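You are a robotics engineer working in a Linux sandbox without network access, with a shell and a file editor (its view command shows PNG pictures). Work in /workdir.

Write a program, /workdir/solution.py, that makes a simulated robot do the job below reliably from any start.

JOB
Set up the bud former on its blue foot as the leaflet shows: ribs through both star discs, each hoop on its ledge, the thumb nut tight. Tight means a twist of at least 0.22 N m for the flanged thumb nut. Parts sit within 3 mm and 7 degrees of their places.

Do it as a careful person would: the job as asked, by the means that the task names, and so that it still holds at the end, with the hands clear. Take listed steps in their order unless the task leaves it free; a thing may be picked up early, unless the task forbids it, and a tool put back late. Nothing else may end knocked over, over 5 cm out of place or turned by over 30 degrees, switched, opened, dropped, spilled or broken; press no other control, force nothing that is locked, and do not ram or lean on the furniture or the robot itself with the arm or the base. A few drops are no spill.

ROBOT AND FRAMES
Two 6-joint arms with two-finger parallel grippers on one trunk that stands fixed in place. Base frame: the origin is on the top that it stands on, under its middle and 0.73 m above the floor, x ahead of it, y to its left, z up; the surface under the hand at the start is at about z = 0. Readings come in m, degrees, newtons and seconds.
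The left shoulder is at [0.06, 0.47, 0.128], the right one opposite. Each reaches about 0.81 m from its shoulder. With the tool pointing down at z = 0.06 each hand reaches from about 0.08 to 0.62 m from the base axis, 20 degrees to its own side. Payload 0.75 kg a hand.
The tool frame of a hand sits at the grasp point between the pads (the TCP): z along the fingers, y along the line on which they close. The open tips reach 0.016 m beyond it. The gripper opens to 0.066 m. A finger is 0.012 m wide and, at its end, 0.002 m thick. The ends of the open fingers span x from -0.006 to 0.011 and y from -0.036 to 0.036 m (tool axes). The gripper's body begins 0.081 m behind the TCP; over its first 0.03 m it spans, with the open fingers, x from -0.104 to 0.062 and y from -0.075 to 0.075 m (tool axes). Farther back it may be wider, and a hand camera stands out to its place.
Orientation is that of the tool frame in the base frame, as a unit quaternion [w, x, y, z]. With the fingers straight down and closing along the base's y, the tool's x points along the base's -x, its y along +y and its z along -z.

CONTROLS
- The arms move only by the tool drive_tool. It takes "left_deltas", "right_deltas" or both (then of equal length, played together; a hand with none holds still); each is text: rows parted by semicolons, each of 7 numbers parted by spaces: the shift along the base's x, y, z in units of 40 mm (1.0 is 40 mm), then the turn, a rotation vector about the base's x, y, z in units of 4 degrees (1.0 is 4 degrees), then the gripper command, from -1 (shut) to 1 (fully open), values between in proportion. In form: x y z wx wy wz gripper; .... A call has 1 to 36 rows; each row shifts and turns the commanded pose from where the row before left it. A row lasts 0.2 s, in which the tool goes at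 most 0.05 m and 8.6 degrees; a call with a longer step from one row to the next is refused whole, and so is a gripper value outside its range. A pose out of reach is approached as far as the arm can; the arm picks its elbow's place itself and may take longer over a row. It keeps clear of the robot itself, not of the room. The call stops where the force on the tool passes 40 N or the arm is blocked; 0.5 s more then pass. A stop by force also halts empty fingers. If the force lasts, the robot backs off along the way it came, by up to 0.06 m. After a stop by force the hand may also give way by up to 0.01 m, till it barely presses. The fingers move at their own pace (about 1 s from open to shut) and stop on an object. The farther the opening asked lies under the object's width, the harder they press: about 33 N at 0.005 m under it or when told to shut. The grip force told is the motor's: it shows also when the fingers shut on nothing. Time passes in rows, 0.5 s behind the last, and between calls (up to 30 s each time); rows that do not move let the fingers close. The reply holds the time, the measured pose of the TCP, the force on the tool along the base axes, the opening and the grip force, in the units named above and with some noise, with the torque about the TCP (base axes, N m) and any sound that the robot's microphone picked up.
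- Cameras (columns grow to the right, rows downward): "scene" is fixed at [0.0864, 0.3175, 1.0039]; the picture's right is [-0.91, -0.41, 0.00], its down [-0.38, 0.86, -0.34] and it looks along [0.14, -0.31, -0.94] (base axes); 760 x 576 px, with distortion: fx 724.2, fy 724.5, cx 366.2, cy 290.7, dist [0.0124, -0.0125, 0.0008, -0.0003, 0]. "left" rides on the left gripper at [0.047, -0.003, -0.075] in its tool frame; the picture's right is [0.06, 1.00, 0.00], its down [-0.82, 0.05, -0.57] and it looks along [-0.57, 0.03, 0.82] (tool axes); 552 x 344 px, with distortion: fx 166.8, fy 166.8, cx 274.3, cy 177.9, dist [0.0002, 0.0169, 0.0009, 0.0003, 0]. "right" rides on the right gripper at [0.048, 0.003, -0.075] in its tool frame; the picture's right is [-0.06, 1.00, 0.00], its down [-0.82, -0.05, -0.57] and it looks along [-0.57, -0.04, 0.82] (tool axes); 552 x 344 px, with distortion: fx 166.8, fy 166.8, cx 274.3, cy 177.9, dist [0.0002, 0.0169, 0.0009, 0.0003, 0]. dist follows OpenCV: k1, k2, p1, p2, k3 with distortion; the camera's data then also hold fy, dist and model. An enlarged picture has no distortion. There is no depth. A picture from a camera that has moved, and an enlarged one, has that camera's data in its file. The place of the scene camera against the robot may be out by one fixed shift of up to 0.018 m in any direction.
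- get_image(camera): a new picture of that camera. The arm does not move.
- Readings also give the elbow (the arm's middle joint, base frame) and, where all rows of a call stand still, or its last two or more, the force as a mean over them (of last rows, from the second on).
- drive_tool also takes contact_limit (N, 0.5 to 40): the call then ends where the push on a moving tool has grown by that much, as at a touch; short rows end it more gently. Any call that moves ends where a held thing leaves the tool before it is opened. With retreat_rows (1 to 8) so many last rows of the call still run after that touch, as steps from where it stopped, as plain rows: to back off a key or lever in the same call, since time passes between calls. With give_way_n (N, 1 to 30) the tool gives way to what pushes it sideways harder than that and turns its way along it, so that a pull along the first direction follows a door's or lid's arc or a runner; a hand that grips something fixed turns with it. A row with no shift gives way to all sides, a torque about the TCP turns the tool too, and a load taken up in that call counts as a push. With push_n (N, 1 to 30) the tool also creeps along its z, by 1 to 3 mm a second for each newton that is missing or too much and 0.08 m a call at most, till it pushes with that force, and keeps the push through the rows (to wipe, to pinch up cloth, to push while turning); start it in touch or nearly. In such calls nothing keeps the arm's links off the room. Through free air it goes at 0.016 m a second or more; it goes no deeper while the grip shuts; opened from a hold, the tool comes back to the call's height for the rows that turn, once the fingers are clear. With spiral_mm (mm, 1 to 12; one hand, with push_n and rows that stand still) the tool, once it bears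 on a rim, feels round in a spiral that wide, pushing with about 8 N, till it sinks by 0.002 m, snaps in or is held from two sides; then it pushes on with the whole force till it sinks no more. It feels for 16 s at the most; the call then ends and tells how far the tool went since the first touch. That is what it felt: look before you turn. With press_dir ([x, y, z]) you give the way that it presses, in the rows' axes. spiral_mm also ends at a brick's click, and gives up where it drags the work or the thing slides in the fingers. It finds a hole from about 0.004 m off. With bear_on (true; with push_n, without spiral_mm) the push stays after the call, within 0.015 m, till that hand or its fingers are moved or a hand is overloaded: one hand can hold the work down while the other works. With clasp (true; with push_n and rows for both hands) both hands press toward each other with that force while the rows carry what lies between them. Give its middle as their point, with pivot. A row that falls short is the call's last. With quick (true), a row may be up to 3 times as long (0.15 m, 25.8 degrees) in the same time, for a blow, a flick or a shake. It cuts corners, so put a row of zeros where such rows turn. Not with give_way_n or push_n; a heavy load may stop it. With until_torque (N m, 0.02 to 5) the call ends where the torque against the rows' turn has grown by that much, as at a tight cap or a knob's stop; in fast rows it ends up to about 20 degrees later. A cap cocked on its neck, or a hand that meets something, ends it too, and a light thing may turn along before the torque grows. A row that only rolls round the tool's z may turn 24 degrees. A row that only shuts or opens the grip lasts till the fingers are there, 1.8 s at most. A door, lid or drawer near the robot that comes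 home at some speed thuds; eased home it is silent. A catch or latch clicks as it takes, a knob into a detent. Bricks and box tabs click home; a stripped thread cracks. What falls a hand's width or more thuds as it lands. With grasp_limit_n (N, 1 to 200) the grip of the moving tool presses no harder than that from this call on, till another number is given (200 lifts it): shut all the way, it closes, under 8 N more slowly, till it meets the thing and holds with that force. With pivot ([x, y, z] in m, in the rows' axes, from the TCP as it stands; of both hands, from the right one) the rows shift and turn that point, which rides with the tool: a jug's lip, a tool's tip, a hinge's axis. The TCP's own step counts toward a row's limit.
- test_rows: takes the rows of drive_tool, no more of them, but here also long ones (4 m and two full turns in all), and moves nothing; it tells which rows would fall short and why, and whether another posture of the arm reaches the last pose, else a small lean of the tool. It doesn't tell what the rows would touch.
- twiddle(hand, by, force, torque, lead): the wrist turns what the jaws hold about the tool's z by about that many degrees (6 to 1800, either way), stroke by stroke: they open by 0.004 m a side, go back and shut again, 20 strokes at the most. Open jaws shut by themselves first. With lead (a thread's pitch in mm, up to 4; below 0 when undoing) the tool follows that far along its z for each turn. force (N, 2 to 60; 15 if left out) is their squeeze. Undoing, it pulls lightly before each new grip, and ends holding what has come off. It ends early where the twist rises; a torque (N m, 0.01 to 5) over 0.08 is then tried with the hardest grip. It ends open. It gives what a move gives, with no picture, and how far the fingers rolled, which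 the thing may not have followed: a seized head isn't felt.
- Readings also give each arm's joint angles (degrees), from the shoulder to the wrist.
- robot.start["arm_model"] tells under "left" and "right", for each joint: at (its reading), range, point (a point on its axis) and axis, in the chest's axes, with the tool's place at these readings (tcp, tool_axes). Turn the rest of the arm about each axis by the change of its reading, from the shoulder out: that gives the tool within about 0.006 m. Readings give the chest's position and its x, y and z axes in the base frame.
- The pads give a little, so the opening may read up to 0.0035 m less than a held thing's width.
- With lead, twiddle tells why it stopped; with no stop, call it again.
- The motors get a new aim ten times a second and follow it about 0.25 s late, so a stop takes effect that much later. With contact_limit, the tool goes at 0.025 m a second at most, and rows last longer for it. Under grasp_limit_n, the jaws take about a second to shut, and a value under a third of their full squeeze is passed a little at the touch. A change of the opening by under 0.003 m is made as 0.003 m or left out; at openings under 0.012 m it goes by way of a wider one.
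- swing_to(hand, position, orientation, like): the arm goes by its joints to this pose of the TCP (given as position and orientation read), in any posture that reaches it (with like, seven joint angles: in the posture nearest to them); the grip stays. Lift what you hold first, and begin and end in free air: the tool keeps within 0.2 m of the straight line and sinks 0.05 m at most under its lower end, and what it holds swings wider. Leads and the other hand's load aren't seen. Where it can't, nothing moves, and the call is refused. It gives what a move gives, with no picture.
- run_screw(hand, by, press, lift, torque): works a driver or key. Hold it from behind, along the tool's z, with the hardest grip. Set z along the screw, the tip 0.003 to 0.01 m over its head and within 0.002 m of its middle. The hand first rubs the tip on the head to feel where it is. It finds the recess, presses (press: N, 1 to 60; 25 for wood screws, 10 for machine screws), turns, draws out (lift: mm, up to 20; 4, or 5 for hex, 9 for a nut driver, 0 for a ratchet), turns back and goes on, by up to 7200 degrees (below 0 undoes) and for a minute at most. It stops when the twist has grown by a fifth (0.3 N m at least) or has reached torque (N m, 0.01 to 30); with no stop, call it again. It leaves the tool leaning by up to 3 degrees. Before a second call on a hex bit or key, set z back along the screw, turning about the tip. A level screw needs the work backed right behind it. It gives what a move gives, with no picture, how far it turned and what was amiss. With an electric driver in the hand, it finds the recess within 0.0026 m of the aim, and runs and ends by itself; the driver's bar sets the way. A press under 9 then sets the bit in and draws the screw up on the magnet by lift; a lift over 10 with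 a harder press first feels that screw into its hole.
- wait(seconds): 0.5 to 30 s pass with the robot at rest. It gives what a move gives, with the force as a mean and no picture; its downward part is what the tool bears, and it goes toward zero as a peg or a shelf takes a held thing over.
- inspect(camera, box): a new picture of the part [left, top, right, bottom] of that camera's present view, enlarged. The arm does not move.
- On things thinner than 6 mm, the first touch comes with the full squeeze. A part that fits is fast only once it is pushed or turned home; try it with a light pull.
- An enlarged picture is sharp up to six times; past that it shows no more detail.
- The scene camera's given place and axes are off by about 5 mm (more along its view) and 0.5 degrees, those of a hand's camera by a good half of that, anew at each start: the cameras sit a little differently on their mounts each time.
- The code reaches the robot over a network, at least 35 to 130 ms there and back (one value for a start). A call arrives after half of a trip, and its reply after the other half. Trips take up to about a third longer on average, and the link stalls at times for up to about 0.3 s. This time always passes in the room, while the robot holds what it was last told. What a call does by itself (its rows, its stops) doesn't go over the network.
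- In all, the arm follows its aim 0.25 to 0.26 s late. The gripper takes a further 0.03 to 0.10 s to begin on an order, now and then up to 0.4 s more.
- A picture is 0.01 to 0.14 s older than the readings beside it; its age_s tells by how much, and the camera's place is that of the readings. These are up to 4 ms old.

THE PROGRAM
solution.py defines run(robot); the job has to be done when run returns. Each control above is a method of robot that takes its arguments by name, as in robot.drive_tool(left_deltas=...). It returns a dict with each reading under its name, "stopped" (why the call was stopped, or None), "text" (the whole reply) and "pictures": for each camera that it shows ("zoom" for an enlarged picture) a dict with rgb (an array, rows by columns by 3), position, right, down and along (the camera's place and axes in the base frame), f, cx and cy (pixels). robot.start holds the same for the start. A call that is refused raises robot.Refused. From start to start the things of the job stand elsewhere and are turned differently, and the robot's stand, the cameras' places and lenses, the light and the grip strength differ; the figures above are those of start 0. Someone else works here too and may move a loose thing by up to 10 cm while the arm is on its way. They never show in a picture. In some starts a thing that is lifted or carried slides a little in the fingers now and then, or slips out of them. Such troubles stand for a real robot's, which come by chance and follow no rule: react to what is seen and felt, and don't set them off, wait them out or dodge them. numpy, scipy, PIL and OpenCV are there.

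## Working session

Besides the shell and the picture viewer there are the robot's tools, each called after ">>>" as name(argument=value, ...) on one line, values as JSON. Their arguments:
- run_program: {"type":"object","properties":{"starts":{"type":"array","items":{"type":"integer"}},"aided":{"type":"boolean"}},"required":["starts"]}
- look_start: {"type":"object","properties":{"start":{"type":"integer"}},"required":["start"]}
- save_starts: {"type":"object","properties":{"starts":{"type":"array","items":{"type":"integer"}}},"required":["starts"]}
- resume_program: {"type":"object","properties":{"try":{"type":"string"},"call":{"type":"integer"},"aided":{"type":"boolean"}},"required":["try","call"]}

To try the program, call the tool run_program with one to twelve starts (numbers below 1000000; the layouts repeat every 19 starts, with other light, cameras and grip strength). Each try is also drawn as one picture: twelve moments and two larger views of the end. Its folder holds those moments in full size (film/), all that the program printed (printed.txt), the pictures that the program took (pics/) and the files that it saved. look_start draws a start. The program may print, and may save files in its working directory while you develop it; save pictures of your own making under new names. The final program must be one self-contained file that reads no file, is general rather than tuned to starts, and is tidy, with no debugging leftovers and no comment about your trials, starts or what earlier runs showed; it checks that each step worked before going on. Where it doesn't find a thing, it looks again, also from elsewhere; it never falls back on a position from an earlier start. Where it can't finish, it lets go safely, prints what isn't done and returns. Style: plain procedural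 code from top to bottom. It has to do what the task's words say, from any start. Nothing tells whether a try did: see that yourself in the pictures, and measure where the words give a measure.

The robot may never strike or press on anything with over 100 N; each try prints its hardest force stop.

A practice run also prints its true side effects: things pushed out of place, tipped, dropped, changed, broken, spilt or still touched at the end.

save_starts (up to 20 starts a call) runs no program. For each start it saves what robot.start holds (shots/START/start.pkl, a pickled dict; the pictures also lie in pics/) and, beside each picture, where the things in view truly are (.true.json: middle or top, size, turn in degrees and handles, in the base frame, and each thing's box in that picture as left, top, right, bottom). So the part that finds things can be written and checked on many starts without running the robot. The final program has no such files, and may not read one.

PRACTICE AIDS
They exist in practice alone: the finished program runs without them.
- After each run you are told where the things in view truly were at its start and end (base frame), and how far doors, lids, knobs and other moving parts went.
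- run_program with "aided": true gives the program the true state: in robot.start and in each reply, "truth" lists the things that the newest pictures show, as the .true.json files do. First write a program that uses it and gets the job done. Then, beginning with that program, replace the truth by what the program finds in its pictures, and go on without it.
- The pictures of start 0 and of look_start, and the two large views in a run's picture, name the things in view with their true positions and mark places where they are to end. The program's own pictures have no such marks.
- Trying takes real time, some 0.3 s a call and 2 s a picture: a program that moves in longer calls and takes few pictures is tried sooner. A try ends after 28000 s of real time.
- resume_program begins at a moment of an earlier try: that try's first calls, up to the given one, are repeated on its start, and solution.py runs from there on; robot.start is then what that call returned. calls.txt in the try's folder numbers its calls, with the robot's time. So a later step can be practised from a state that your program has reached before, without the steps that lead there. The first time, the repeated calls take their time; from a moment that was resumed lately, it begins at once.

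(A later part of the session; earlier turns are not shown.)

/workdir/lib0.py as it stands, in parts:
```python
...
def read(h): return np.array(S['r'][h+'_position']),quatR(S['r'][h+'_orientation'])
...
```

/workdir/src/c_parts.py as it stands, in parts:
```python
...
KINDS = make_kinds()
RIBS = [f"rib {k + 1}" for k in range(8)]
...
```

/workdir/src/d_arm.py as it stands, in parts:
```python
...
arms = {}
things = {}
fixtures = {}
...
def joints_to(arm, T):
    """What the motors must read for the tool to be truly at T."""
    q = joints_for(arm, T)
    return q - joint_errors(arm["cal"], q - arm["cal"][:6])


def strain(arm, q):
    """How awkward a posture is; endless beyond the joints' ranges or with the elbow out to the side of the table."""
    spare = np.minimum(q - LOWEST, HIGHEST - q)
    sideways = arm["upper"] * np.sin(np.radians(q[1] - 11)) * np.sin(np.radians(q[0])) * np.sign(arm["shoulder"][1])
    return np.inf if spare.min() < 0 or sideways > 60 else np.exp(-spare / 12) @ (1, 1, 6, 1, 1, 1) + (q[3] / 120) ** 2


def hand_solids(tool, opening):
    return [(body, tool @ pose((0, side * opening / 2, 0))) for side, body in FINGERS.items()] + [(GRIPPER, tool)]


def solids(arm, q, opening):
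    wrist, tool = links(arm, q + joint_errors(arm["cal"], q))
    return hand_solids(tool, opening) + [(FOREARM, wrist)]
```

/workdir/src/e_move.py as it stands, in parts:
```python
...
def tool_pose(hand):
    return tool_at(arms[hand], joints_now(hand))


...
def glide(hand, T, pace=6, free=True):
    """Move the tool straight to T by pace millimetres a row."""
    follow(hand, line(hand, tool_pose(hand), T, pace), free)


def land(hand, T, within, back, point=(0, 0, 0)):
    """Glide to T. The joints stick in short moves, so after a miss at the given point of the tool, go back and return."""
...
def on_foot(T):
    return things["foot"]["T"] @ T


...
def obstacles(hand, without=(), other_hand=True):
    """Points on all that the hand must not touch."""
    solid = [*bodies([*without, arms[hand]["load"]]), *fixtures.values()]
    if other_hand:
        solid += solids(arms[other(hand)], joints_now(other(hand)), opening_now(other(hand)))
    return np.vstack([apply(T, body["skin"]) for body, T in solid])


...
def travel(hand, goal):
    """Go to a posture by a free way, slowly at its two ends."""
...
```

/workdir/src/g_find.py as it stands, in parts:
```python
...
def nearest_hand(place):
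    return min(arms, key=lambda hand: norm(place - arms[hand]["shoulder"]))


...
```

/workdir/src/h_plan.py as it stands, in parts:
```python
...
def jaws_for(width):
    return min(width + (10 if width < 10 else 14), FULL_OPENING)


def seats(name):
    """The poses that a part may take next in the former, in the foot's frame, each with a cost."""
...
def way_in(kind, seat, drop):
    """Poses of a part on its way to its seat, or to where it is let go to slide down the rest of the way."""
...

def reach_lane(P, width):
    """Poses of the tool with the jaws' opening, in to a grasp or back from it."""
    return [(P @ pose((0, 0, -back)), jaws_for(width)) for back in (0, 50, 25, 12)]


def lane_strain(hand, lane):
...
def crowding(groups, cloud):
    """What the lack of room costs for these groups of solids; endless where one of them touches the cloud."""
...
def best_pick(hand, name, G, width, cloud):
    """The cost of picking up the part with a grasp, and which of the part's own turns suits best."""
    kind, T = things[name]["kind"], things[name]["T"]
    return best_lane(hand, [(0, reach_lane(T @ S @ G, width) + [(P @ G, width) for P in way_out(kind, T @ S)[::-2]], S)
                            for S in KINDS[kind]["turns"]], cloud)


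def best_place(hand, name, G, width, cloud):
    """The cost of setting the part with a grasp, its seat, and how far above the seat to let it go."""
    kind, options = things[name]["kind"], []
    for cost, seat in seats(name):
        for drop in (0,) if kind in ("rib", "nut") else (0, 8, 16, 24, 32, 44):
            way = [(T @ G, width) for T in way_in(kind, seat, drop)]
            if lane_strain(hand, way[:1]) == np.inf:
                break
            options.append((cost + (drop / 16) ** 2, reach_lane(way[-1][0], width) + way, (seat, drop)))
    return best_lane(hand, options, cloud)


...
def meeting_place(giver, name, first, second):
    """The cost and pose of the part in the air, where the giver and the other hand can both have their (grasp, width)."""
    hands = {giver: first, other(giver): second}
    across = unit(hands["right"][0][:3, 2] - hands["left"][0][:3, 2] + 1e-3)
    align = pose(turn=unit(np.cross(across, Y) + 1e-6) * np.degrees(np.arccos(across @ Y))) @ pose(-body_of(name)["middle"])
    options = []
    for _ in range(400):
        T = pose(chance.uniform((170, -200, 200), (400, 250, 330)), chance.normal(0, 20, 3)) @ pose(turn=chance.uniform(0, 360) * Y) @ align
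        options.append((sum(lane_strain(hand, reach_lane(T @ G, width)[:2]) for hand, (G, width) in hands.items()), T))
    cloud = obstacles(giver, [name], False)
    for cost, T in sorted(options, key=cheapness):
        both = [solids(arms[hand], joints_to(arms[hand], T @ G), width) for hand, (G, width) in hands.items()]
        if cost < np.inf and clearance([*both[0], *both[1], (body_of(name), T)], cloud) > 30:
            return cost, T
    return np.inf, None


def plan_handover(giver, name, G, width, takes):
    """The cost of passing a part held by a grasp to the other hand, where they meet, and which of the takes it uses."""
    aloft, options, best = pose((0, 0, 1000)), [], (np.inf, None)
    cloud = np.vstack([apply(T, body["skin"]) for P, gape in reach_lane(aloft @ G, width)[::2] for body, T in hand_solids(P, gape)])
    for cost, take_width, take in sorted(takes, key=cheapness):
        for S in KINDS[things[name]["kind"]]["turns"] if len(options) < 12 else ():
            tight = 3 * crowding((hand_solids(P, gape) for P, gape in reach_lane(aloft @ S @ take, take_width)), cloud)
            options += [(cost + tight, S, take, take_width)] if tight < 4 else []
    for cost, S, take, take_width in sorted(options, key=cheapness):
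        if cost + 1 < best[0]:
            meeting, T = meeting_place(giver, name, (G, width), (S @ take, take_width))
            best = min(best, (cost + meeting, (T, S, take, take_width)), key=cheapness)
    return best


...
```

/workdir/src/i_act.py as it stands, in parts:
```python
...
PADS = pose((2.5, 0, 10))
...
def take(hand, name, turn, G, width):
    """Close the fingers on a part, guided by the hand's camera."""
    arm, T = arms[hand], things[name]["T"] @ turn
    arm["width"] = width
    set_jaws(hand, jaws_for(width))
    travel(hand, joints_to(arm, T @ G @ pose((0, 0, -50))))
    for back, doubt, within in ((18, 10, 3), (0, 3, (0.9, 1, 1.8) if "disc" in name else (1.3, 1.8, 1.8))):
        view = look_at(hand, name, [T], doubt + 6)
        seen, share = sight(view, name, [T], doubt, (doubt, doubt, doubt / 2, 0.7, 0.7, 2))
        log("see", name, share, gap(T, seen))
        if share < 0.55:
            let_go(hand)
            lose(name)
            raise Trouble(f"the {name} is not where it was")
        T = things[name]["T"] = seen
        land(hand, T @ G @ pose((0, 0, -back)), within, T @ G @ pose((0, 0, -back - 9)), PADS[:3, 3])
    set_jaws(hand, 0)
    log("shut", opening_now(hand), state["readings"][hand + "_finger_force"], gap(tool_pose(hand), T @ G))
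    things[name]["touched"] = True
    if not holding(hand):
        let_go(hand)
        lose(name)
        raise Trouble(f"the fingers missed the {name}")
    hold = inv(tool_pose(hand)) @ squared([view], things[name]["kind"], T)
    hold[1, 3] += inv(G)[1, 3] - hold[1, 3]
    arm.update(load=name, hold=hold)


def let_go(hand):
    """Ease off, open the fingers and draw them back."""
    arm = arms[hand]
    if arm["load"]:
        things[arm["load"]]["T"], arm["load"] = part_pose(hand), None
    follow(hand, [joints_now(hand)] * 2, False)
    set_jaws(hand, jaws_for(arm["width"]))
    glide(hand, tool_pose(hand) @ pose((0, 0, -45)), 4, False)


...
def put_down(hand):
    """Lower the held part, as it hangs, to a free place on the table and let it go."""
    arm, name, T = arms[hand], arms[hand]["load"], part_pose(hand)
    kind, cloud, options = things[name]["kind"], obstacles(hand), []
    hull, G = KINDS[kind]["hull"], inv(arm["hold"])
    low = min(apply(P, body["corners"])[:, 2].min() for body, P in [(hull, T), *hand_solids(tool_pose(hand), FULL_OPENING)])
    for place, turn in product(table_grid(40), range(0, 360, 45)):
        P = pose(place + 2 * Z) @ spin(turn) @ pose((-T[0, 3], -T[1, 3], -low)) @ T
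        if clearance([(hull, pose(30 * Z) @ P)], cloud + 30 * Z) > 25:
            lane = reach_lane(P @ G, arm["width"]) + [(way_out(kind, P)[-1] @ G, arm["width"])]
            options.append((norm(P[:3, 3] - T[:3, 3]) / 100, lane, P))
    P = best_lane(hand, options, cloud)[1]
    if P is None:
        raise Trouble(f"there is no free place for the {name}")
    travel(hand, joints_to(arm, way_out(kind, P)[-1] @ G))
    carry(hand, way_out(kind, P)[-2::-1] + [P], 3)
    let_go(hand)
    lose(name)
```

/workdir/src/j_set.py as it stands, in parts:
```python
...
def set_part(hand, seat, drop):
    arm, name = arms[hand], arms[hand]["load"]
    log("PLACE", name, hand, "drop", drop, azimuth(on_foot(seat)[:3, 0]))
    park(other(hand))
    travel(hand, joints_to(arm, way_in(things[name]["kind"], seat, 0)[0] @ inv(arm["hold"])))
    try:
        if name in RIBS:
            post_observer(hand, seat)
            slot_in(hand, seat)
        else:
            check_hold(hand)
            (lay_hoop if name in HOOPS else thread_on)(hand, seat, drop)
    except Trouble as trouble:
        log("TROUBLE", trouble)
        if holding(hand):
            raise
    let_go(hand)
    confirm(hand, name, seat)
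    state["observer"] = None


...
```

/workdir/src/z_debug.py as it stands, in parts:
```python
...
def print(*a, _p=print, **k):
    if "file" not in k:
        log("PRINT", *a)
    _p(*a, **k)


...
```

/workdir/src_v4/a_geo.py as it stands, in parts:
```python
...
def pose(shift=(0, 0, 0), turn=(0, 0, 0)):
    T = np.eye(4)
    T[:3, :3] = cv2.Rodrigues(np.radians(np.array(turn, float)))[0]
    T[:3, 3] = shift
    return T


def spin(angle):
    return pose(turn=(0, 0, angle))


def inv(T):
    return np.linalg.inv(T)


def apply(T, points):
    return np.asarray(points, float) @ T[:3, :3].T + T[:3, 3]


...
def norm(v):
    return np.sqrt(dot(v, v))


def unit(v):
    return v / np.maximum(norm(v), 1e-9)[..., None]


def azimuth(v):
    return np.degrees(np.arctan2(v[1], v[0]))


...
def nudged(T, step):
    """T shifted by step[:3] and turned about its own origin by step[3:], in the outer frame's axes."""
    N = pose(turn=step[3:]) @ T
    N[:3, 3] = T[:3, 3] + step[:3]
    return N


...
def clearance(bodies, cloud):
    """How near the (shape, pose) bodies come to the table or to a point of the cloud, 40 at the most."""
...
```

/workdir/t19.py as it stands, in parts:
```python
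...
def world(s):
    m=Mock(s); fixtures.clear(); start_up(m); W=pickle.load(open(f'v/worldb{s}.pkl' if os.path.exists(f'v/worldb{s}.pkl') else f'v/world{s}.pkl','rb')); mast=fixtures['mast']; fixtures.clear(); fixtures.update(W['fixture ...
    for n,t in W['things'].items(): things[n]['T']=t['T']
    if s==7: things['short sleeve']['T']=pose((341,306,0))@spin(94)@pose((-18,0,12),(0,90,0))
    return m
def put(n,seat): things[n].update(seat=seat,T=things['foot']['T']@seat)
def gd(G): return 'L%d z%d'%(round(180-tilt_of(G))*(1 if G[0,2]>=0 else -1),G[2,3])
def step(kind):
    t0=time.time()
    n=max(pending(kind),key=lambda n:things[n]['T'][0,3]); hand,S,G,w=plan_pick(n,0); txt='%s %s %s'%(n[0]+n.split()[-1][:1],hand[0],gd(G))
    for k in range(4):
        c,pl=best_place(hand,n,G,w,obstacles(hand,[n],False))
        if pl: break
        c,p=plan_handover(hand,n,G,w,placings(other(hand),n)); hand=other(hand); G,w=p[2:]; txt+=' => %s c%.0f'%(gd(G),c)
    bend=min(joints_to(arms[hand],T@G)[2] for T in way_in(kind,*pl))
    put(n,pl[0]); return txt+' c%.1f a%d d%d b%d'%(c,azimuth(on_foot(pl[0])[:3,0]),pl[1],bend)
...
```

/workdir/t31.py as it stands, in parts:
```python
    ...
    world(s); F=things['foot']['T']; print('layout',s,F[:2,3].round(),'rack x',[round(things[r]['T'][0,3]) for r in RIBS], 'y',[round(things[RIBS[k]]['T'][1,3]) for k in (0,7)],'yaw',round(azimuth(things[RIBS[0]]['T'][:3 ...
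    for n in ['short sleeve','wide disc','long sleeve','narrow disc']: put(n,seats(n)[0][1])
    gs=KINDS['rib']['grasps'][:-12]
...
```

```bash
cd /workdir; cat > t42.py <<'EOF'
from t19 import *
for s in map(int,sys.argv[1:]):
    world(s); F=things['foot']['T']; print('layout',s,F[:2,3].round(),'leaflet',fixtures['leaflet'][1][:2,3].round(),round(azimuth(fixtures['leaflet'][1][:3,0])),arms['left']['shoulder'])
    for n in ['short sleeve','wide disc','long sleeve','narrow disc']: put(n,seats(n)[0][1])
    for n,a in zip(RIBS[1:],(0,-45,90,-90,135,-135,180)): put(n,pose((0,0,16))@spin(a))
    seat=pose((0,0,16))@spin(45); h='left'; cl=obstacles(h,[RIBS[0]],False)
    for c,w,G in KINDS['rib']['grasps'][:-12]:
        qs=[joints_to(arms[h],T@G) for T in way_in('rib',seat,0)]
        if all(abs(q[5])<163 for q in qs) and min(q[2] for q in qs)>3:
            print(gd(G),'bend',[round(q[2]) for q in qs],'pitch',round(qs[0][4]),'roll',round(qs[0][3]),'clear',[round(clearance(solids(arms[h],q,6),cl)) for q in qs],round(clearance(solids(arms[h],qs[-1],16),cl)), round(lane_strain(h,reach_lane(on_foot(seat)@G,6)),1))
EOF
python3 t42.py 18 16
```

```text
layout 18 [380. -27.] leaflet [593. -27.] 2 [ 60.  470.1 128. ]
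L-80 z124 bend [16, 23, 24, 26] pitch 104 roll -83 clear [15, 14, 9, 8] 3 inf
L-80 z129 bend [15, 23, 24, 26] pitch 104 roll -83 clear [19, 14, 9, 8] 3 inf
L-70 z126 bend [12, 20, 21, 24] pitch 104 roll -74 clear [28, 14, 9, 7] 3 inf
L-70 z131 bend [11, 20, 20, 24] pitch 104 roll -74 clear [34, 14, 9, 7] 3 inf
L-80 z111 bend [16, 24, 25, 26] pitch 105 roll -83 clear [12, 16, 10, 1] 1 inf
L-80 z116 bend [15, 23, 24, 26] pitch 105 roll -83 clear [12, 16, 10, 2] 2 inf
L-70 z113 bend [13, 22, 22, 25] pitch 104 roll -74 clear [24, 15, 9, 1] 1 inf
L-70 z118 bend [13, 21, 22, 25] pitch 104 roll -74 clear [25, 15, 9, 1] 2 inf
L-60 z114 bend [9, 18, 19, 23] pitch 105 roll -65 clear [34, 13, 8, 1] 1 inf
L-60 z119 bend [8, 18, 18, 22] pitch 105 roll -65 clear [34, 14, 8, 1] 1 inf
L-80 z98 bend [14, 23, 24, 25] pitch 105 roll -83 clear [4, 9, 10, 0] -2 inf
L-80 z103 bend [14, 23, 24, 25] pitch 105 roll -83 clear [4, 11, 10, 0] 1 inf
L-70 z100 bend [12, 22, 23, 25] pitch 105 roll -73 clear [19, 13, 8, 0] 0 inf
L-70 z105 bend [12, 21, 22, 25] pitch 105 roll -73 clear [19, 13, 8, 0] 0 inf
L-60 z101 bend [10, 20, 20, 23] pitch 104 roll -64 clear [27, 14, 7, 0] 0 inf
L-60 z106 bend [10, 19, 20, 23] pitch 104 roll -64 clear [34, 14, 7, 0] 0 inf
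L-50 z103 bend [6, 17, 16, 21] pitch 105 roll -55 clear [30, 15, 9, 0] 1 inf
L-50 z107 bend [5, 16, 16, 21] pitch 106 roll -55 clear [31, 15, 9, 0] 1 inf
L-80 z82 bend [11, 22, 23, 24] pitch 106 roll -82 clear [-9, -7, 2, -12] -12 inf
L-80 z87 bend [12, 22, 23, 24] pitch 106 roll -82 clear [-1, 12, 8, 11] 11 inf
L-70 z84 bend [12, 22, 23, 24] pitch 105 roll -73 clear [4, 8, 7, 0] 0 inf
L-70 z89 bend [12, 21, 23, 24] pitch 105 roll -73 clear [14, 15, 7, 12] 12 inf
L-60 z85 bend [11, 21, 21, 24] pitch 104 roll -64 clear [19, 13, 6, 13] 13 inf
L-60 z90 bend [11, 21, 21, 24] pitch 104 roll -64 clear [27, 13, 6, 13] 13 inf
L-50 z87 bend [10, 19, 19, 23] pitch 104 roll -54 clear [31, 12, 6, 14] 14 inf
L-50 z91 bend [10, 19, 19, 23] pitch 104 roll -54 clear [36, 12, 6, 12] 12 inf
L-40 z88 bend [8, 17, 16, 21] pitch 104 roll -45 clear [36, 13, 6, 13] 13 inf
L-40 z91 bend [8, 16, 15, 21] pitch 104 roll -45 clear [35, 13, 7, 12] 12 inf
L-30 z89 bend [3, 13, 10, 18] pitch 106 roll -35 clear [36, 14, 7, 13] 13 inf
L-80 z66 bend [8, 20, 23, 23] pitch 106 roll -82 clear [-25, -13, -11, -20] -20 inf
L-80 z71 bend [9, 21, 23, 23] pitch 106 roll -82 clear [-6, 1, 12, 5] 5 inf
L-70 z68 bend [11, 21, 23, 24] pitch 105 roll -73 clear [-8, -1, 3, -6] -6 inf
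L-70 z73 bend [11, 22, 23, 24] pitch 105 roll -73 clear [7, 17, 13, 15] 15 inf
L-60 z69 bend [13, 22, 23, 25] pitch 103 roll -63 clear [7, 9, 14, 5] 5 inf
L-60 z74 bend [13, 22, 23, 25] pitch 103 roll -63 clear [23, 21, 15, 15] 15 inf
L-50 z71 bend [13, 21, 22, 25] pitch 102 roll -54 clear [23, 22, 16, 17] 17 inf
L-50 z75 bend [13, 21, 21, 25] pitch 102 roll -54 clear [40, 23, 16, 17] 17 inf
L-40 z72 bend [13, 20, 20, 24] pitch 101 roll -44 clear [38, 22, 17, 19] 17 inf
L-40 z75 bend [13, 20, 19, 24] pitch 101 roll -44 clear [40, 23, 16, 19] 16 inf
L-30 z73 bend [13, 18, 17, 22] pitch 101 roll -34 clear [39, 23, 17, 18] 16 inf
L-30 z76 bend [13, 17, 16, 22] pitch 101 roll -34 clear [40, 22, 16, 16] 14 inf
L-20 z74 bend [11, 15, 12, 19] pitch 101 roll -24 clear [39, 22, 16, 15] 13 inf
L-20 z76 bend [11, 14, 11, 19] pitch 101 roll -24 clear [39, 19, 13, 10] 10 inf
layout 16 [372. -33.] leaflet [578.  22.] 0 [ 60.1 470.1 128.1]
L-80 z124 bend [19, 26, 26, 28] pitch 104 roll -83 clear [15, 14, 9, 8] 3 6.3
L-80 z129 bend [19, 25, 26, 28] pitch 104 roll -83 clear [19, 14, 9, 8] 3 6.4
L-70 z126 bend [16, 23, 23, 26] pitch 103 roll -74 clear [29, 14, 9, 7] 3 inf
L-70 z131 bend [15, 22, 23, 26] pitch 103 roll -74 clear [34, 14, 9, 7] 3 inf
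L-60 z127 bend [11, 19, 19, 23] pitch 104 roll -65 clear [36, 14, 9, 6] 3 inf
L-60 z132 bend [10, 18, 18, 23] pitch 104 roll -65 clear [36, 14, 9, 6] 3 inf
L-80 z111 bend [19, 26, 27, 28] pitch 104 roll -82 clear [12, 16, 10, 1] 1 6.5
L-80 z116 bend [19, 26, 26, 28] pitch 104 roll -82 clear [15, 16, 10, 2] 2 6.5
L-70 z113 bend [17, 24, 24, 27] pitch 103 roll -73 clear [25, 15, 9, 1] 1 inf
L-70 z118 bend [17, 24, 24, 26] pitch 103 roll -73 clear [28, 15, 9, 1] 2 inf
L-60 z114 bend [14, 21, 21, 25] pitch 103 roll -64 clear [34, 13, 8, 1] 1 inf
L-60 z119 bend [13, 21, 20, 24] pitch 103 roll -64 clear [34, 14, 8, 1] 1 inf
L-50 z116 bend [8, 17, 16, 21] pitch 104 roll -55 clear [31, 13, 9, 1] 1 inf
L-50 z120 bend [7, 16, 15, 21] pitch 105 roll -55 clear [32, 14, 9, 1] 1 inf
L-80 z98 bend [18, 25, 26, 27] pitch 104 roll -82 clear [5, 5, 10, 0] -2 inf
L-80 z103 bend [18, 25, 26, 27] pitch 104 roll -82 clear [5, 11, 10, 0] 1 inf
L-70 z100 bend [17, 24, 25, 27] pitch 103 roll -73 clear [18, 13, 8, 0] 0 inf
L-70 z105 bend [16, 24, 25, 27] pitch 103 roll -73 clear [18, 13, 8, 0] 0 inf
L-60 z101 bend [15, 22, 22, 25] pitch 103 roll -64 clear [29, 14, 7, 0] 0 inf
L-60 z106 bend [14, 22, 22, 25] pitch 103 roll -64 clear [34, 14, 7, 0] 0 inf
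L-50 z103 bend [12, 19, 19, 23] pitch 103 roll -54 clear [30, 15, 9, 0] 1 inf
L-50 z107 bend [11, 19, 18, 23] pitch 103 roll -55 clear [31, 15, 9, 0] 1 inf
L-40 z104 bend [7, 15, 13, 20] pitch 105 roll -45 clear [30, 15, 10, 0] 1 inf
L-40 z107 bend [5, 14, 12, 19] pitch 105 roll -45 clear [31, 15, 10, 0] 1 inf
L-80 z82 bend [16, 24, 26, 26] pitch 105 roll -82 clear [-11, -9, -1, -18] -18 inf
L-80 z87 bend [16, 24, 26, 26] pitch 105 roll -82 clear [-2, 12, 8, 11] 11 inf
L-70 z84 bend [16, 24, 25, 27] pitch 104 roll -72 clear [4, 4, 7, -1] -1 inf
L-70 z89 bend [16, 24, 25, 27] pitch 104 roll -73 clear [13, 15, 7, 12] 12 inf
L-60 z85 bend [16, 23, 24, 26] pitch 102 roll -63 clear [19, 13, 6, 13] 13 inf
L-60 z90 bend [16, 23, 23, 26] pitch 103 roll -63 clear [28, 13, 6, 13] 13 inf
L-50 z87 bend [15, 22, 21, 25] pitch 102 roll -54 clear [32, 12, 6, 14] 14 inf
L-50 z91 bend [15, 21, 21, 25] pitch 102 roll -54 clear [36, 12, 6, 12] 12 inf
L-40 z88 bend [13, 19, 18, 23] pitch 102 roll -44 clear [36, 13, 6, 13] 13 inf
L-40 z91 bend [13, 19, 17, 23] pitch 102 roll -44 clear [35, 13, 7, 12] 12 inf
L-30 z89 bend [10, 15, 13, 20] pitch 103 roll -35 clear [36, 14, 7, 13] 13 inf
L-30 z92 bend [9, 15, 12, 19] pitch 103 roll -35 clear [36, 15, 7, 10] 10 inf
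L-80 z66 bend [14, 23, 25, 25] pitch 105 roll -82 clear [-16, -25, -15, -27] -27 inf
L-80 z71 bend [14, 23, 25, 25] pitch 105 roll -82 clear [-7, 3, 12, 4] 4 inf
L-70 z68 bend [16, 24, 25, 26] pitch 104 roll -72 clear [-7, -8, 3, -16] -16 inf
L-70 z73 bend [16, 24, 25, 26] pitch 104 roll -72 clear [8, 17, 13, 15] 15 inf
L-60 z69 bend [17, 24, 25, 27] pitch 102 roll -63 clear [7, 7, 14, 0] 0 inf
L-60 z74 bend [17, 24, 25, 27] pitch 102 roll -63 clear [23, 21, 15, 15] 15 inf
L-50 z71 bend [17, 23, 24, 26] pitch 101 roll -53 clear [24, 22, 16, 17] 17 inf
L-50 z75 bend [17, 23, 23, 26] pitch 101 roll -53 clear [40, 23, 16, 17] 17 inf
L-40 z72 bend [17, 22, 22, 25] pitch 100 roll -44 clear [39, 22, 17, 19] 17 inf
L-40 z75 bend [17, 22, 21, 25] pitch 100 roll -44 clear [40, 23, 16, 19] 16 inf
L-30 z73 bend [16, 20, 18, 23] pitch 99 roll -34 clear [39, 23, 17, 18] 16 inf
L-30 z76 bend [16, 19, 18, 23] pitch 99 roll -34 clear [40, 22, 16, 16] 14 inf
L-20 z74 bend [14, 17, 14, 21] pitch 100 roll -24 clear [39, 22, 16, 15] 13 inf
L-20 z76 bend [14, 16, 13, 20] pitch 100 roll -24 clear [39, 19, 13, 10] 10 inf
L-10 z75 bend [11, 11, 4, 16] pitch 101 roll -14 clear [39, 19, 13, 3] 3 inf
```

```bash
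cd /workdir && ls runs/027_start9 | head -30; cat shots/9/pics/000_scene.true.json | head -c 1500; ls runs | tail -30
```

```text
calls.txt
film
film.png
log.txt
moves.pkl
pics
printed.txt
solution.py
state_101.pkl
state_129.pkl
state_157.pkl
state_182.pkl
state_222.pkl
state_263.pkl
state_309.pkl
state_352.pkl
state_398.pkl
state_440.pkl
state_479.pkl
state_519.pkl
state_72.pkl
views.pkl
{"time_s": 0.0, "things": [{"name": "plywood rib", "centre": [0.164, 0.12, 0.082], "size": [0.052, 0.006, 0.14], "yaw": -95.0, "tilt": 0, "foot_top_z": [0.012, 0.152], "box": [273, 243, 291, 289]}, {"name": "plywood rib", "centre": [0.199, 0.117, 0.082], "size": [0.052, 0.006, 0.14], "yaw": -95.0, "tilt": 0, "foot_top_z": [0.012, 0.152], "box": [287, 235, 305, 282]}, {"name": "plywood rib", "centre": [0.235, 0.114, 0.082], "size": [0.052, 0.006, 0.14], "yaw": -95.0, "tilt": 0, "foot_top_z": [0.012, 0.152], "box": [301, 228, 319, 274]}, {"name": "plywood rib", "centre": [0.271, 0.111, 0.082], "size": [0.052, 0.006, 0.14], "yaw": -95.0, "tilt": 0, "foot_top_z": [0.012, 0.152], "box": [315, 221, 332, 267]}, {"name": "plywood rib", "centre": [0.307, 0.107, 0.082], "size": [0.052, 0.006, 0.14], "yaw": -95.0, "tilt": 0, "foot_top_z": [0.012, 0.152], "box": [328, 213, 345, 260]}, {"name": "plywood rib", "centre": [0.343, 0.104, 0.082], "size": [0.052, 0.006, 0.14], "yaw": -95.0, "tilt": 0, "foot_top_z": [0.012, 0.152], "box": [342, 207, 358, 252]}, {"name": "plywood rib", "centre": [0.379, 0.101, 0.082], "size": [0.052, 0.006, 0.14], "yaw": -95.0, "tilt": 0, "foot_top_z": [0.012, 0.152], "box": [355, 199, 370, 246]}, {"name": "plywood rib", "centre": [0.415, 0.098, 0.082], "size": [0.052, 0.006, 0.14], "yaw": -95.0, "tilt": 0, "foot_top_z": [0.012, 0.152], "box": [368, 192, 383, 239]}, {"name":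 "short sleeve", "centre": [0.476, 0.32, 0.018], "size": [0.024, 0.024, 0.036], "yaw": -88017_start5
018_start0
018_start1
018_start7
018_start9
019_start1
020_start9
021_start0
022_start0
023_start0
024_start9
025_start9
026_start0
026_start10
026_start12
026_start13
026_start14
026_start15
026_start16
026_start17
026_start18
026_start2
026_start8
026_start9
027_start0
027_start12
027_start13
027_start2
027_start8
027_start9
```

View /workdir/start0/pics/000_scene.png

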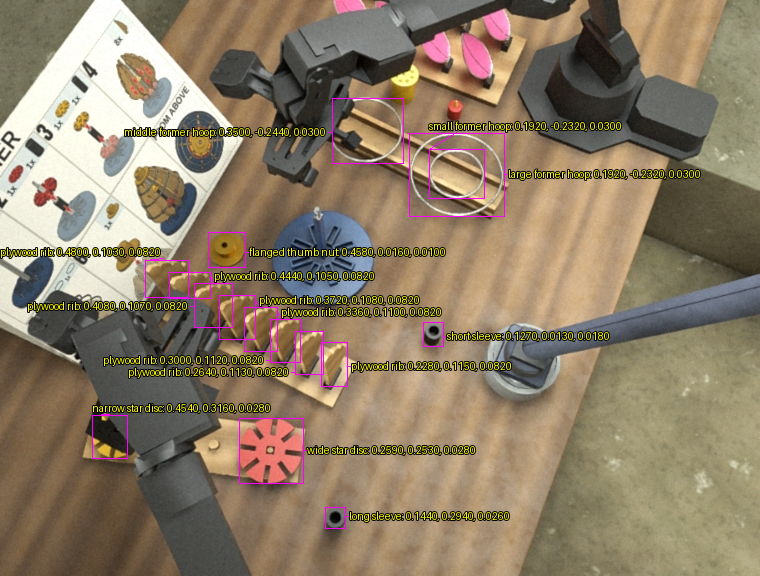

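```bash
cd /workdir && python3 - <<'EOF'
def sub(path, old, new, count=1):
    s = open(path).read()
    assert s.count(old) >= 1, (path, old)
    open(path, "w").write(s.replace(old, new, count))
sub("src/d_arm.py", '''def strain(arm, q):''', '''def eased(arm, T, slack):
    """The pose T; where the arm would be near full stretch, tipped toward the shoulder by up to the slack."""
    reach = T[:3, 3] - arm["hand"] * T[:3, 2] - arm["shoulder"]
    axis, excess = np.cross(T[:3, 2], unit(reach)), norm(reach) - (arm["upper"] + arm["fore"] - 18)
    return nudged(T, np.r_[0, 0, 0, unit(axis) * min(slack, np.degrees(excess / arm["hand"] / norm(axis)))]) if excess > 0 else T


def backed(arm, T, far):
    """The tool drawn back from the pose T."""
    return eased(arm, T @ pose(-far * Z), far / 10)


def strain(arm, q):''')
sub("src/h_plan.py", '''def reach_lane(P, width):
    """Poses of the tool with the jaws' opening, in to a grasp or back from it."""
    return [(P @ pose((0, 0, -back)), jaws_for(width)) for back in (0, 50, 25, 12)]
''', '''def reach_lane(hand, P, width):
    """Poses of the tool with the jaws' opening, in to a grasp or back from it."""
    return [(backed(arms[hand], P, far), jaws_for(width)) for far in (0, 50, 25, 12)]
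''')
sub("src/h_plan.py", "reach_lane(T @ S @ G, width)", "reach_lane(hand, T @ S @ G, width)")
sub("src/h_plan.py", '''            way = [(T @ G, width) for T in way_in(kind, seat, drop)]
''', '''            way = [(eased(arms[hand], T @ G, 0 if k else 4), width) for k, T in enumerate(way_in(kind, seat, drop))]
''')
sub("src/h_plan.py", "reach_lane(way[-1][0], width)", "reach_lane(hand, way[-1][0], width)")
sub("src/h_plan.py", "reach_lane(T @ G, width)[:2]", "reach_lane(hand, T @ G, width)[:2]")
sub("src/h_plan.py", '''    cloud = np.vstack([apply(T, body["skin"]) for P, gape in reach_lane(aloft @ G, width)[::2] for body, T in hand_solids(P, gape)])
''', '''    cloud = np.vstack([apply(T, body["skin"]) for group in opened_hand(aloft @ G, width)[:2] for body, T in group])
''')
sub("src/h_plan.py", "crowding((hand_solids(P, gape) for P, gape in reach_lane(aloft @ S @ take, take_width)), cloud)", "crowding(opened_hand(aloft @ S @ take, take_width), cloud)")
sub("src/h_plan.py", '''def plan_handover(''', '''def opened_hand(P, width):
    """The hand's solids at a grasp and on the way to it."""
    return [hand_solids(P @ pose(-far * Z), jaws_for(width)) for far in (0, 25, 50, 12)]


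def plan_handover(''')
sub("src/i_act.py", "travel(hand, joints_to(arm, T @ G @ pose((0, 0, -50))))", "travel(hand, joints_to(arm, backed(arm, T @ G, 50)))")
sub("src/i_act.py", "land(hand, T @ G @ pose((0, 0, -back)), within, T @ G @ pose((0, 0, -back - 9)), PADS[:3, 3])", "land(hand, backed(arm, T @ G, back), within, backed(arm, T @ G, back + 9), PADS[:3, 3])")
sub("src/i_act.py", "glide(hand, tool_pose(hand) @ pose((0, 0, -45)), 4, False)", "glide(hand, backed(arm, tool_pose(hand), 45), 4, False)")
sub("src/i_act.py", 'reach_lane(P @ G, arm["width"])', 'reach_lane(hand, P @ G, arm["width"])')
sub("src/j_set.py", '''joints_to(arm, way_in(things[name]["kind"], seat, 0)[0] @ inv(arm["hold"])))''', '''joints_to(arm, eased(arm, way_in(things[name]["kind"], seat, 0)[0] @ inv(arm["hold"]), 4)))''')
s=open('t19.py').read().replace("for T in way_in(kind,*pl))","for T in way_in(kind,*pl)[1:])"); open('t19.py','w').write(s)
EOF
grep -n reach_lane src/*.py | cut -c1-140
(OMP_NUM_THREADS=1 python3 t19.py 0 3 4 9 1 > v/p1.txt 2>&1 &) ; OMP_NUM_THREADS=1 timeout 560 python3 t19.py 10 12 16 18 11 > v/p2.txt 2>&1; sleep 3; cat v/p1.txt v/p2.txt
```

```text
src/h_plan.py:54:def reach_lane(hand, P, width):
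src/h_plan.py:93:    return best_lane(hand, [(0, reach_lane(hand, T @ S @ G, width) + [(P @ G, width) for P in way_out(kind, T @ S)[::-2]], 
src/h_plan.py:105:            options.append((cost + (drop / 16) ** 2, reach_lane(hand, way[-1][0], width) + way, (seat, drop)))
src/h_plan.py:124:        options.append((sum(lane_strain(hand, reach_lane(hand, T @ G, width)[:2]) for hand, (G, width) in hands.items()), 
src/i_act.py:185:            lane = reach_lane(hand, P @ G, arm["width"]) + [(way_out(kind, P)[-1] @ G, arm["width"])]
0 [325. -32.] 52 s
  ss r L60 z31 c1.2 a0 d8 b78 | wd l L30 z13 c1.0 a-89 d0 b45 | ls l L-40 z45 c1.0 a150 d0 b64 | nd l L30 z15 c0.2 a-89 d0 b69 | r8 l L50 z133 c3.1 a0 d0 b46 | r7 r L-50 z87 c1.0 a-44 d0 b61 | r6 l L-10 z91 c2.5 a45 d0 b32 | r5 l L-20 z92 c0.5 a90 d0 b67 | r4 r L-40 z133 c1.9 a-89 d0 b89 | r3 l L-20 z92 c0.5 a135 d0 b70 | r2 r L-30 z92 c0.8 a-134 d0 b95 | r1 r L-30 z76 c0.2 a-179 d0 b76 | lh r L15 z11 c1.2 a157 d8 b58 | mh r L24 z10 c1.0 a157 d0 b67 | sh r L33 z9 c1.4 a112 d0 b69 | nn l L20 z23 c0.9 a-89 d0 b42
3 [371. -27.] 51 s
  ss l L60 z31 c1.5 a0 d8 b55 | wd l L30 z13 c1.4 a-89 d0 b41 | ls l L-40 z45 c1.1 a150 d0 b60 | nd l L30 z15 c0.3 a-179 d0 b57 | r8 l L50 z133 c3.6 a0 d0 b41 | r7 r L-30 z76 c1.1 a-44 d0 b44 | r6 l L-30 z76 c2.9 a45 d0 b24 | r5 r L-30 z73 c0.3 a-89 d0 b84 | r4 l L-20 z74 c0.3 a90 d0 b65 | r3 r L-30 z76 c0.5 a-134 d0 b92 | r2 l L-30 z73 c0.7 a135 d0 b81 | r1 r L-20 z76 c0.3 a-179 d0 b65 | lh r L24 z10 c0.8 a157 d0 b59 | mh r L24 z10 c1.1 a157 d0 b57 | sh r L33 z9 c1.9 a157 d0 b68 | nn r L20 z23 c0.5 a30 d0 b53
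4 [322.  18.] 55 s
  ss l L50 z32 c2.5 a0 d16 b69 | wd l L30 z13 c0.3 a-89 d0 b64 | ls l L30 z49 c0.6 a-89 d0 b67 | nd l L20 z15 c0.2 a-179 d0 b68 | r8 l L30 z134 c2.0 a0 d0 b51 | r7 l L-10 z91 c0.9 a45 d0 b52 | r6 l L-10 z134 c6.3 a135 d0 b61 | r5 r L-50 z133 c2.4 a-44 d0 b46 | r4 l L-20 z92 c0.6 a90 d0 b79 | r3 r L-30 z92 c0.6 a-89 d0 b80 | r2 r L-30 z76 c0.4 a-134 d0 b88 | r1 l L-20 z74 c0.2 a-179 d0 b68 | lh r L24 z10 c0.9 a157 d0 b56 | mh r L24 z10 c1.2 a157 d0 b54 | sh r L33 z9 c1.4 a157 d0 b66 | nn l L10 z23 c1.0 a-59 d0 b44
9 [369. -33.] 50 s
  ss l L60 z31 c1.3 a0 d8 b54 | wd l L30 z13 c1.6 a-90 d0 b39 | ls l L-40 z45 c1.1 a149 d0 b59 | nd l L30 z15 c0.4 a179 d0 b56 | r8 l L65 z131 c3.3 a0 d0 b50 | r7 r L-30 z92 c1.3 a-45 d0 b45 | r6 r L-30 z92 c6.6 a179 d0 b69 | r5 l L-30 z76 c4.1 a44 d0 b20 | r4 r L-40 z75 c0.4 a-90 d0 b92 | r3 l L-20 z74 c0.3 a89 d0 b63 | r2 r L-30 z76 c0.6 a-135 d0 b94 | r1 l L-20 z74 c1.0 a134 d0 b69 | lh r L24 z10 c0.9 a157 d0 b62 | mh r L24 z10 c1.1 a157 d0 b59 | sh r L33 z9 c1.4 a112 d0 b64 | nn r L10 z23 c1.5 a29 d0 b39
1 [323. -29.] 52 s
  ss r L60 z31 c1.2 a0 d8 b77 | wd l L30 z13 c0.9 a-89 d0 b47 | ls l L30 z49 c0.9 a-89 d0 b55 | nd l L30 z15 c0.2 a-179 d0 b67 | r8 l L30 z134 c3.5 a0 d0 b29 | r7 r L-30 z76 c0.4 a-44 d0 b60 | r6 l L-20 z90 c1.6 a45 d0 b38 | r5 r L-30 z73 c0.3 a-89 d0 b93 | r4 l L-20 z74 c0.3 a90 d0 b73 | r3 l L-20 z74 c0.6 a135 d0 b76 | r2 r L-30 z76 c0.6 a-134 d0 b98 | r1 r L-20 z92 c0.6 a-179 d0 b68 | lh r L15 z11 c1.2 a157 d8 b57 | mh r L15 z11 c2.0 a157 d8 b55 | sh r L24 z10 c1.9 a157 d0 b66 | nn r L10 z23 c0.8 a30 d0 b48
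10 [365.  21.] 53 s
  ss l L60 z31 c1.2 a0 d8 b71 | wd l L30 z13 c0.4 a-89 d0 b60 | ls l L30 z49 c0.7 a-89 d0 b60 | nd l L20 z15 c0.3 a-179 d0 b60 | r8 l L30 z134 c2.5 a0 d0 b43 | r7 l L-10 z91 c1.7 a45 d0 b40 | r6 l L-10 z134 c6.4 a135 d0 b54 | r5 l L-20 z92 c6.6 a90 d0 b72 | r4 l L-20 z92 c6.6 a-179 d0 b60 | r3 r L-50 z133 c4.4 a-44 d0 b25 | r2 r L-50 z133 c1.9 a-89 d0 b79 | r1 r L-30 z76 c0.4 a-134 d0 b82 | lh r L24 z10 c1.2 a157 d0 b46 | mh r L24 z10 c1.5 a157 d0 b44 | sh r L24 z10 c2.9 a157 d0 b43 | nn l L20 z23 c0.5 a-59 d0 b52
12 [319.  71.] 67 s
  ss l L60 z31 c1.2 a15 d8 b75 | wd l L30 z13 c0.2 a-89 d0 b79 | ls l L20 z49 c0.6 a-89 d0 b70 | nd l L20 z15 c0.1 a-179 d0 b79 | r8 l L10 z134 c1.1 a0 d0 b52 | r7 l L-20 z92 c0.5 a45 d0 b68 | r6 l L-10 z133 c6.2 a-179 d0 b67 | r5 l L-20 z92 c6.5 a90 d0 b90 | r4 l L-20 z92 c6.7 a135 d0 b95 | r3 r L-40 z91 c2.7 a-44 d0 b29 | r2 r L-40 z91 c0.8 a-89 d0 b78 | r1 l L-20 z74 c1.0 a-134 d0 b48 | lh l L24 z10 c0.8 a67 d0 b74 | mh r L33 z9 c1.0 a157 d0 b51 | sh l L33 z9 c1.4 a-22 d0 b70 | nn l L-20 z21 c0.3 a60 d0 b67
16 [372. -33.] 52 s
  ss l L60 z31 c1.3 a0 d8 b54 | wd l L30 z13 c1.6 a-90 d0 b40 | ls l L40 z48 c0.9 a-90 d0 b55 | nd l L30 z15 c0.4 a179 d0 b55 | r8 l L65 z131 c3.3 a0 d0 b50 | r7 r L-50 z91 c1.6 a-45 d0 b46 | r6 l L-10 z91 c6.9 a89 d0 b47 | r5 r L-50 z133 c6.5 a179 d0 b72 | r4 l L-20 z92 c6.6 a134 d0 b64 | r3 r L-30 z92 c6.6 a-90 d0 b82 | r2 r L-30 z76 c6.6 a-135 d0 b93 | r1 l L-30 z73 c4.7 a44 d0 b18 | lh r L24 z10 c0.9 a156 d0 b61 | mh r L24 z10 c1.0 a156 d0 b59 | sh r L33 z9 c1.4 a111 d0 b64 | nn r L10 z23 c1.6 a29 d0 b38
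18 [380. -27.] 56 s
  ss l L60 z31 c1.3 a0 d8 b55 | wd l L30 z15 c0.9 a-90 d8 b67 | ls r L40 z48 c0.7 a89 d0 b68 | nd l L30 z15 c0.2 a-90 d0 b63 | r8 l L65 z131 c3.3 a0 d0 b51 | r7 l L30 z134 => L-40 z72 c3 c1.4 a-45 d0 b41 | r6 l L-10 z91 c7.0 a89 d0 b47 | r5 l L-20 z92 c6.5 a134 d0 b64 | r4 l L-30 z76 c5.7 a44 d0 b15 | r3 r L-50 z133 c1.9 a-90 d0 b85 | r2 r L-30 z76 c0.5 a-135 d0 b91 | r1 l L-20 z74 c0.7 a179 d0 b45 | lh r L24 z10 c0.9 a157 d0 b58 | mh r L24 z10 c1.1 a157 d0 b56 | sh r L24 z10 c2.1 a157 d0 b55 | nn l L30 z22 c0.6 a-60 d0 b49
11 [322. -26.] 50 s
  ss l L60 z31 c1.2 a0 d8 b60 | wd l L30 z13 c0.8 a-90 d0 b48 | ls l L30 z49 c0.8 a-90 d0 b55 | nd l L20 z15 c0.3 a-90 d0 b59 | r8 l L50 z133 c2.9 a0 d0 b49 | r7 r L-30 z76 c0.4 a-45 d0 b60 | r6 l L-20 z92 c1.7 a44 d0 b39 | r5 l L-20 z92 c0.5 a89 d0 b69 | r4 r L-30 z92 c0.6 a-90 d0 b89 | r3 r L-30 z76 c0.6 a-135 d0 b97 | r2 l L-20 z92 c0.5 a134 d0 b72 | r1 l L-20 z74 c0.5 a179 d0 b53 | lh r L15 z11 c1.2 a157 d8 b56 | mh r L15 z11 c2.0 a157 d8 b54 | sh r L15 z11 c3.8 a67 d24 b52 | nn r L10 z23 c0.8 a29 d0 b47
```

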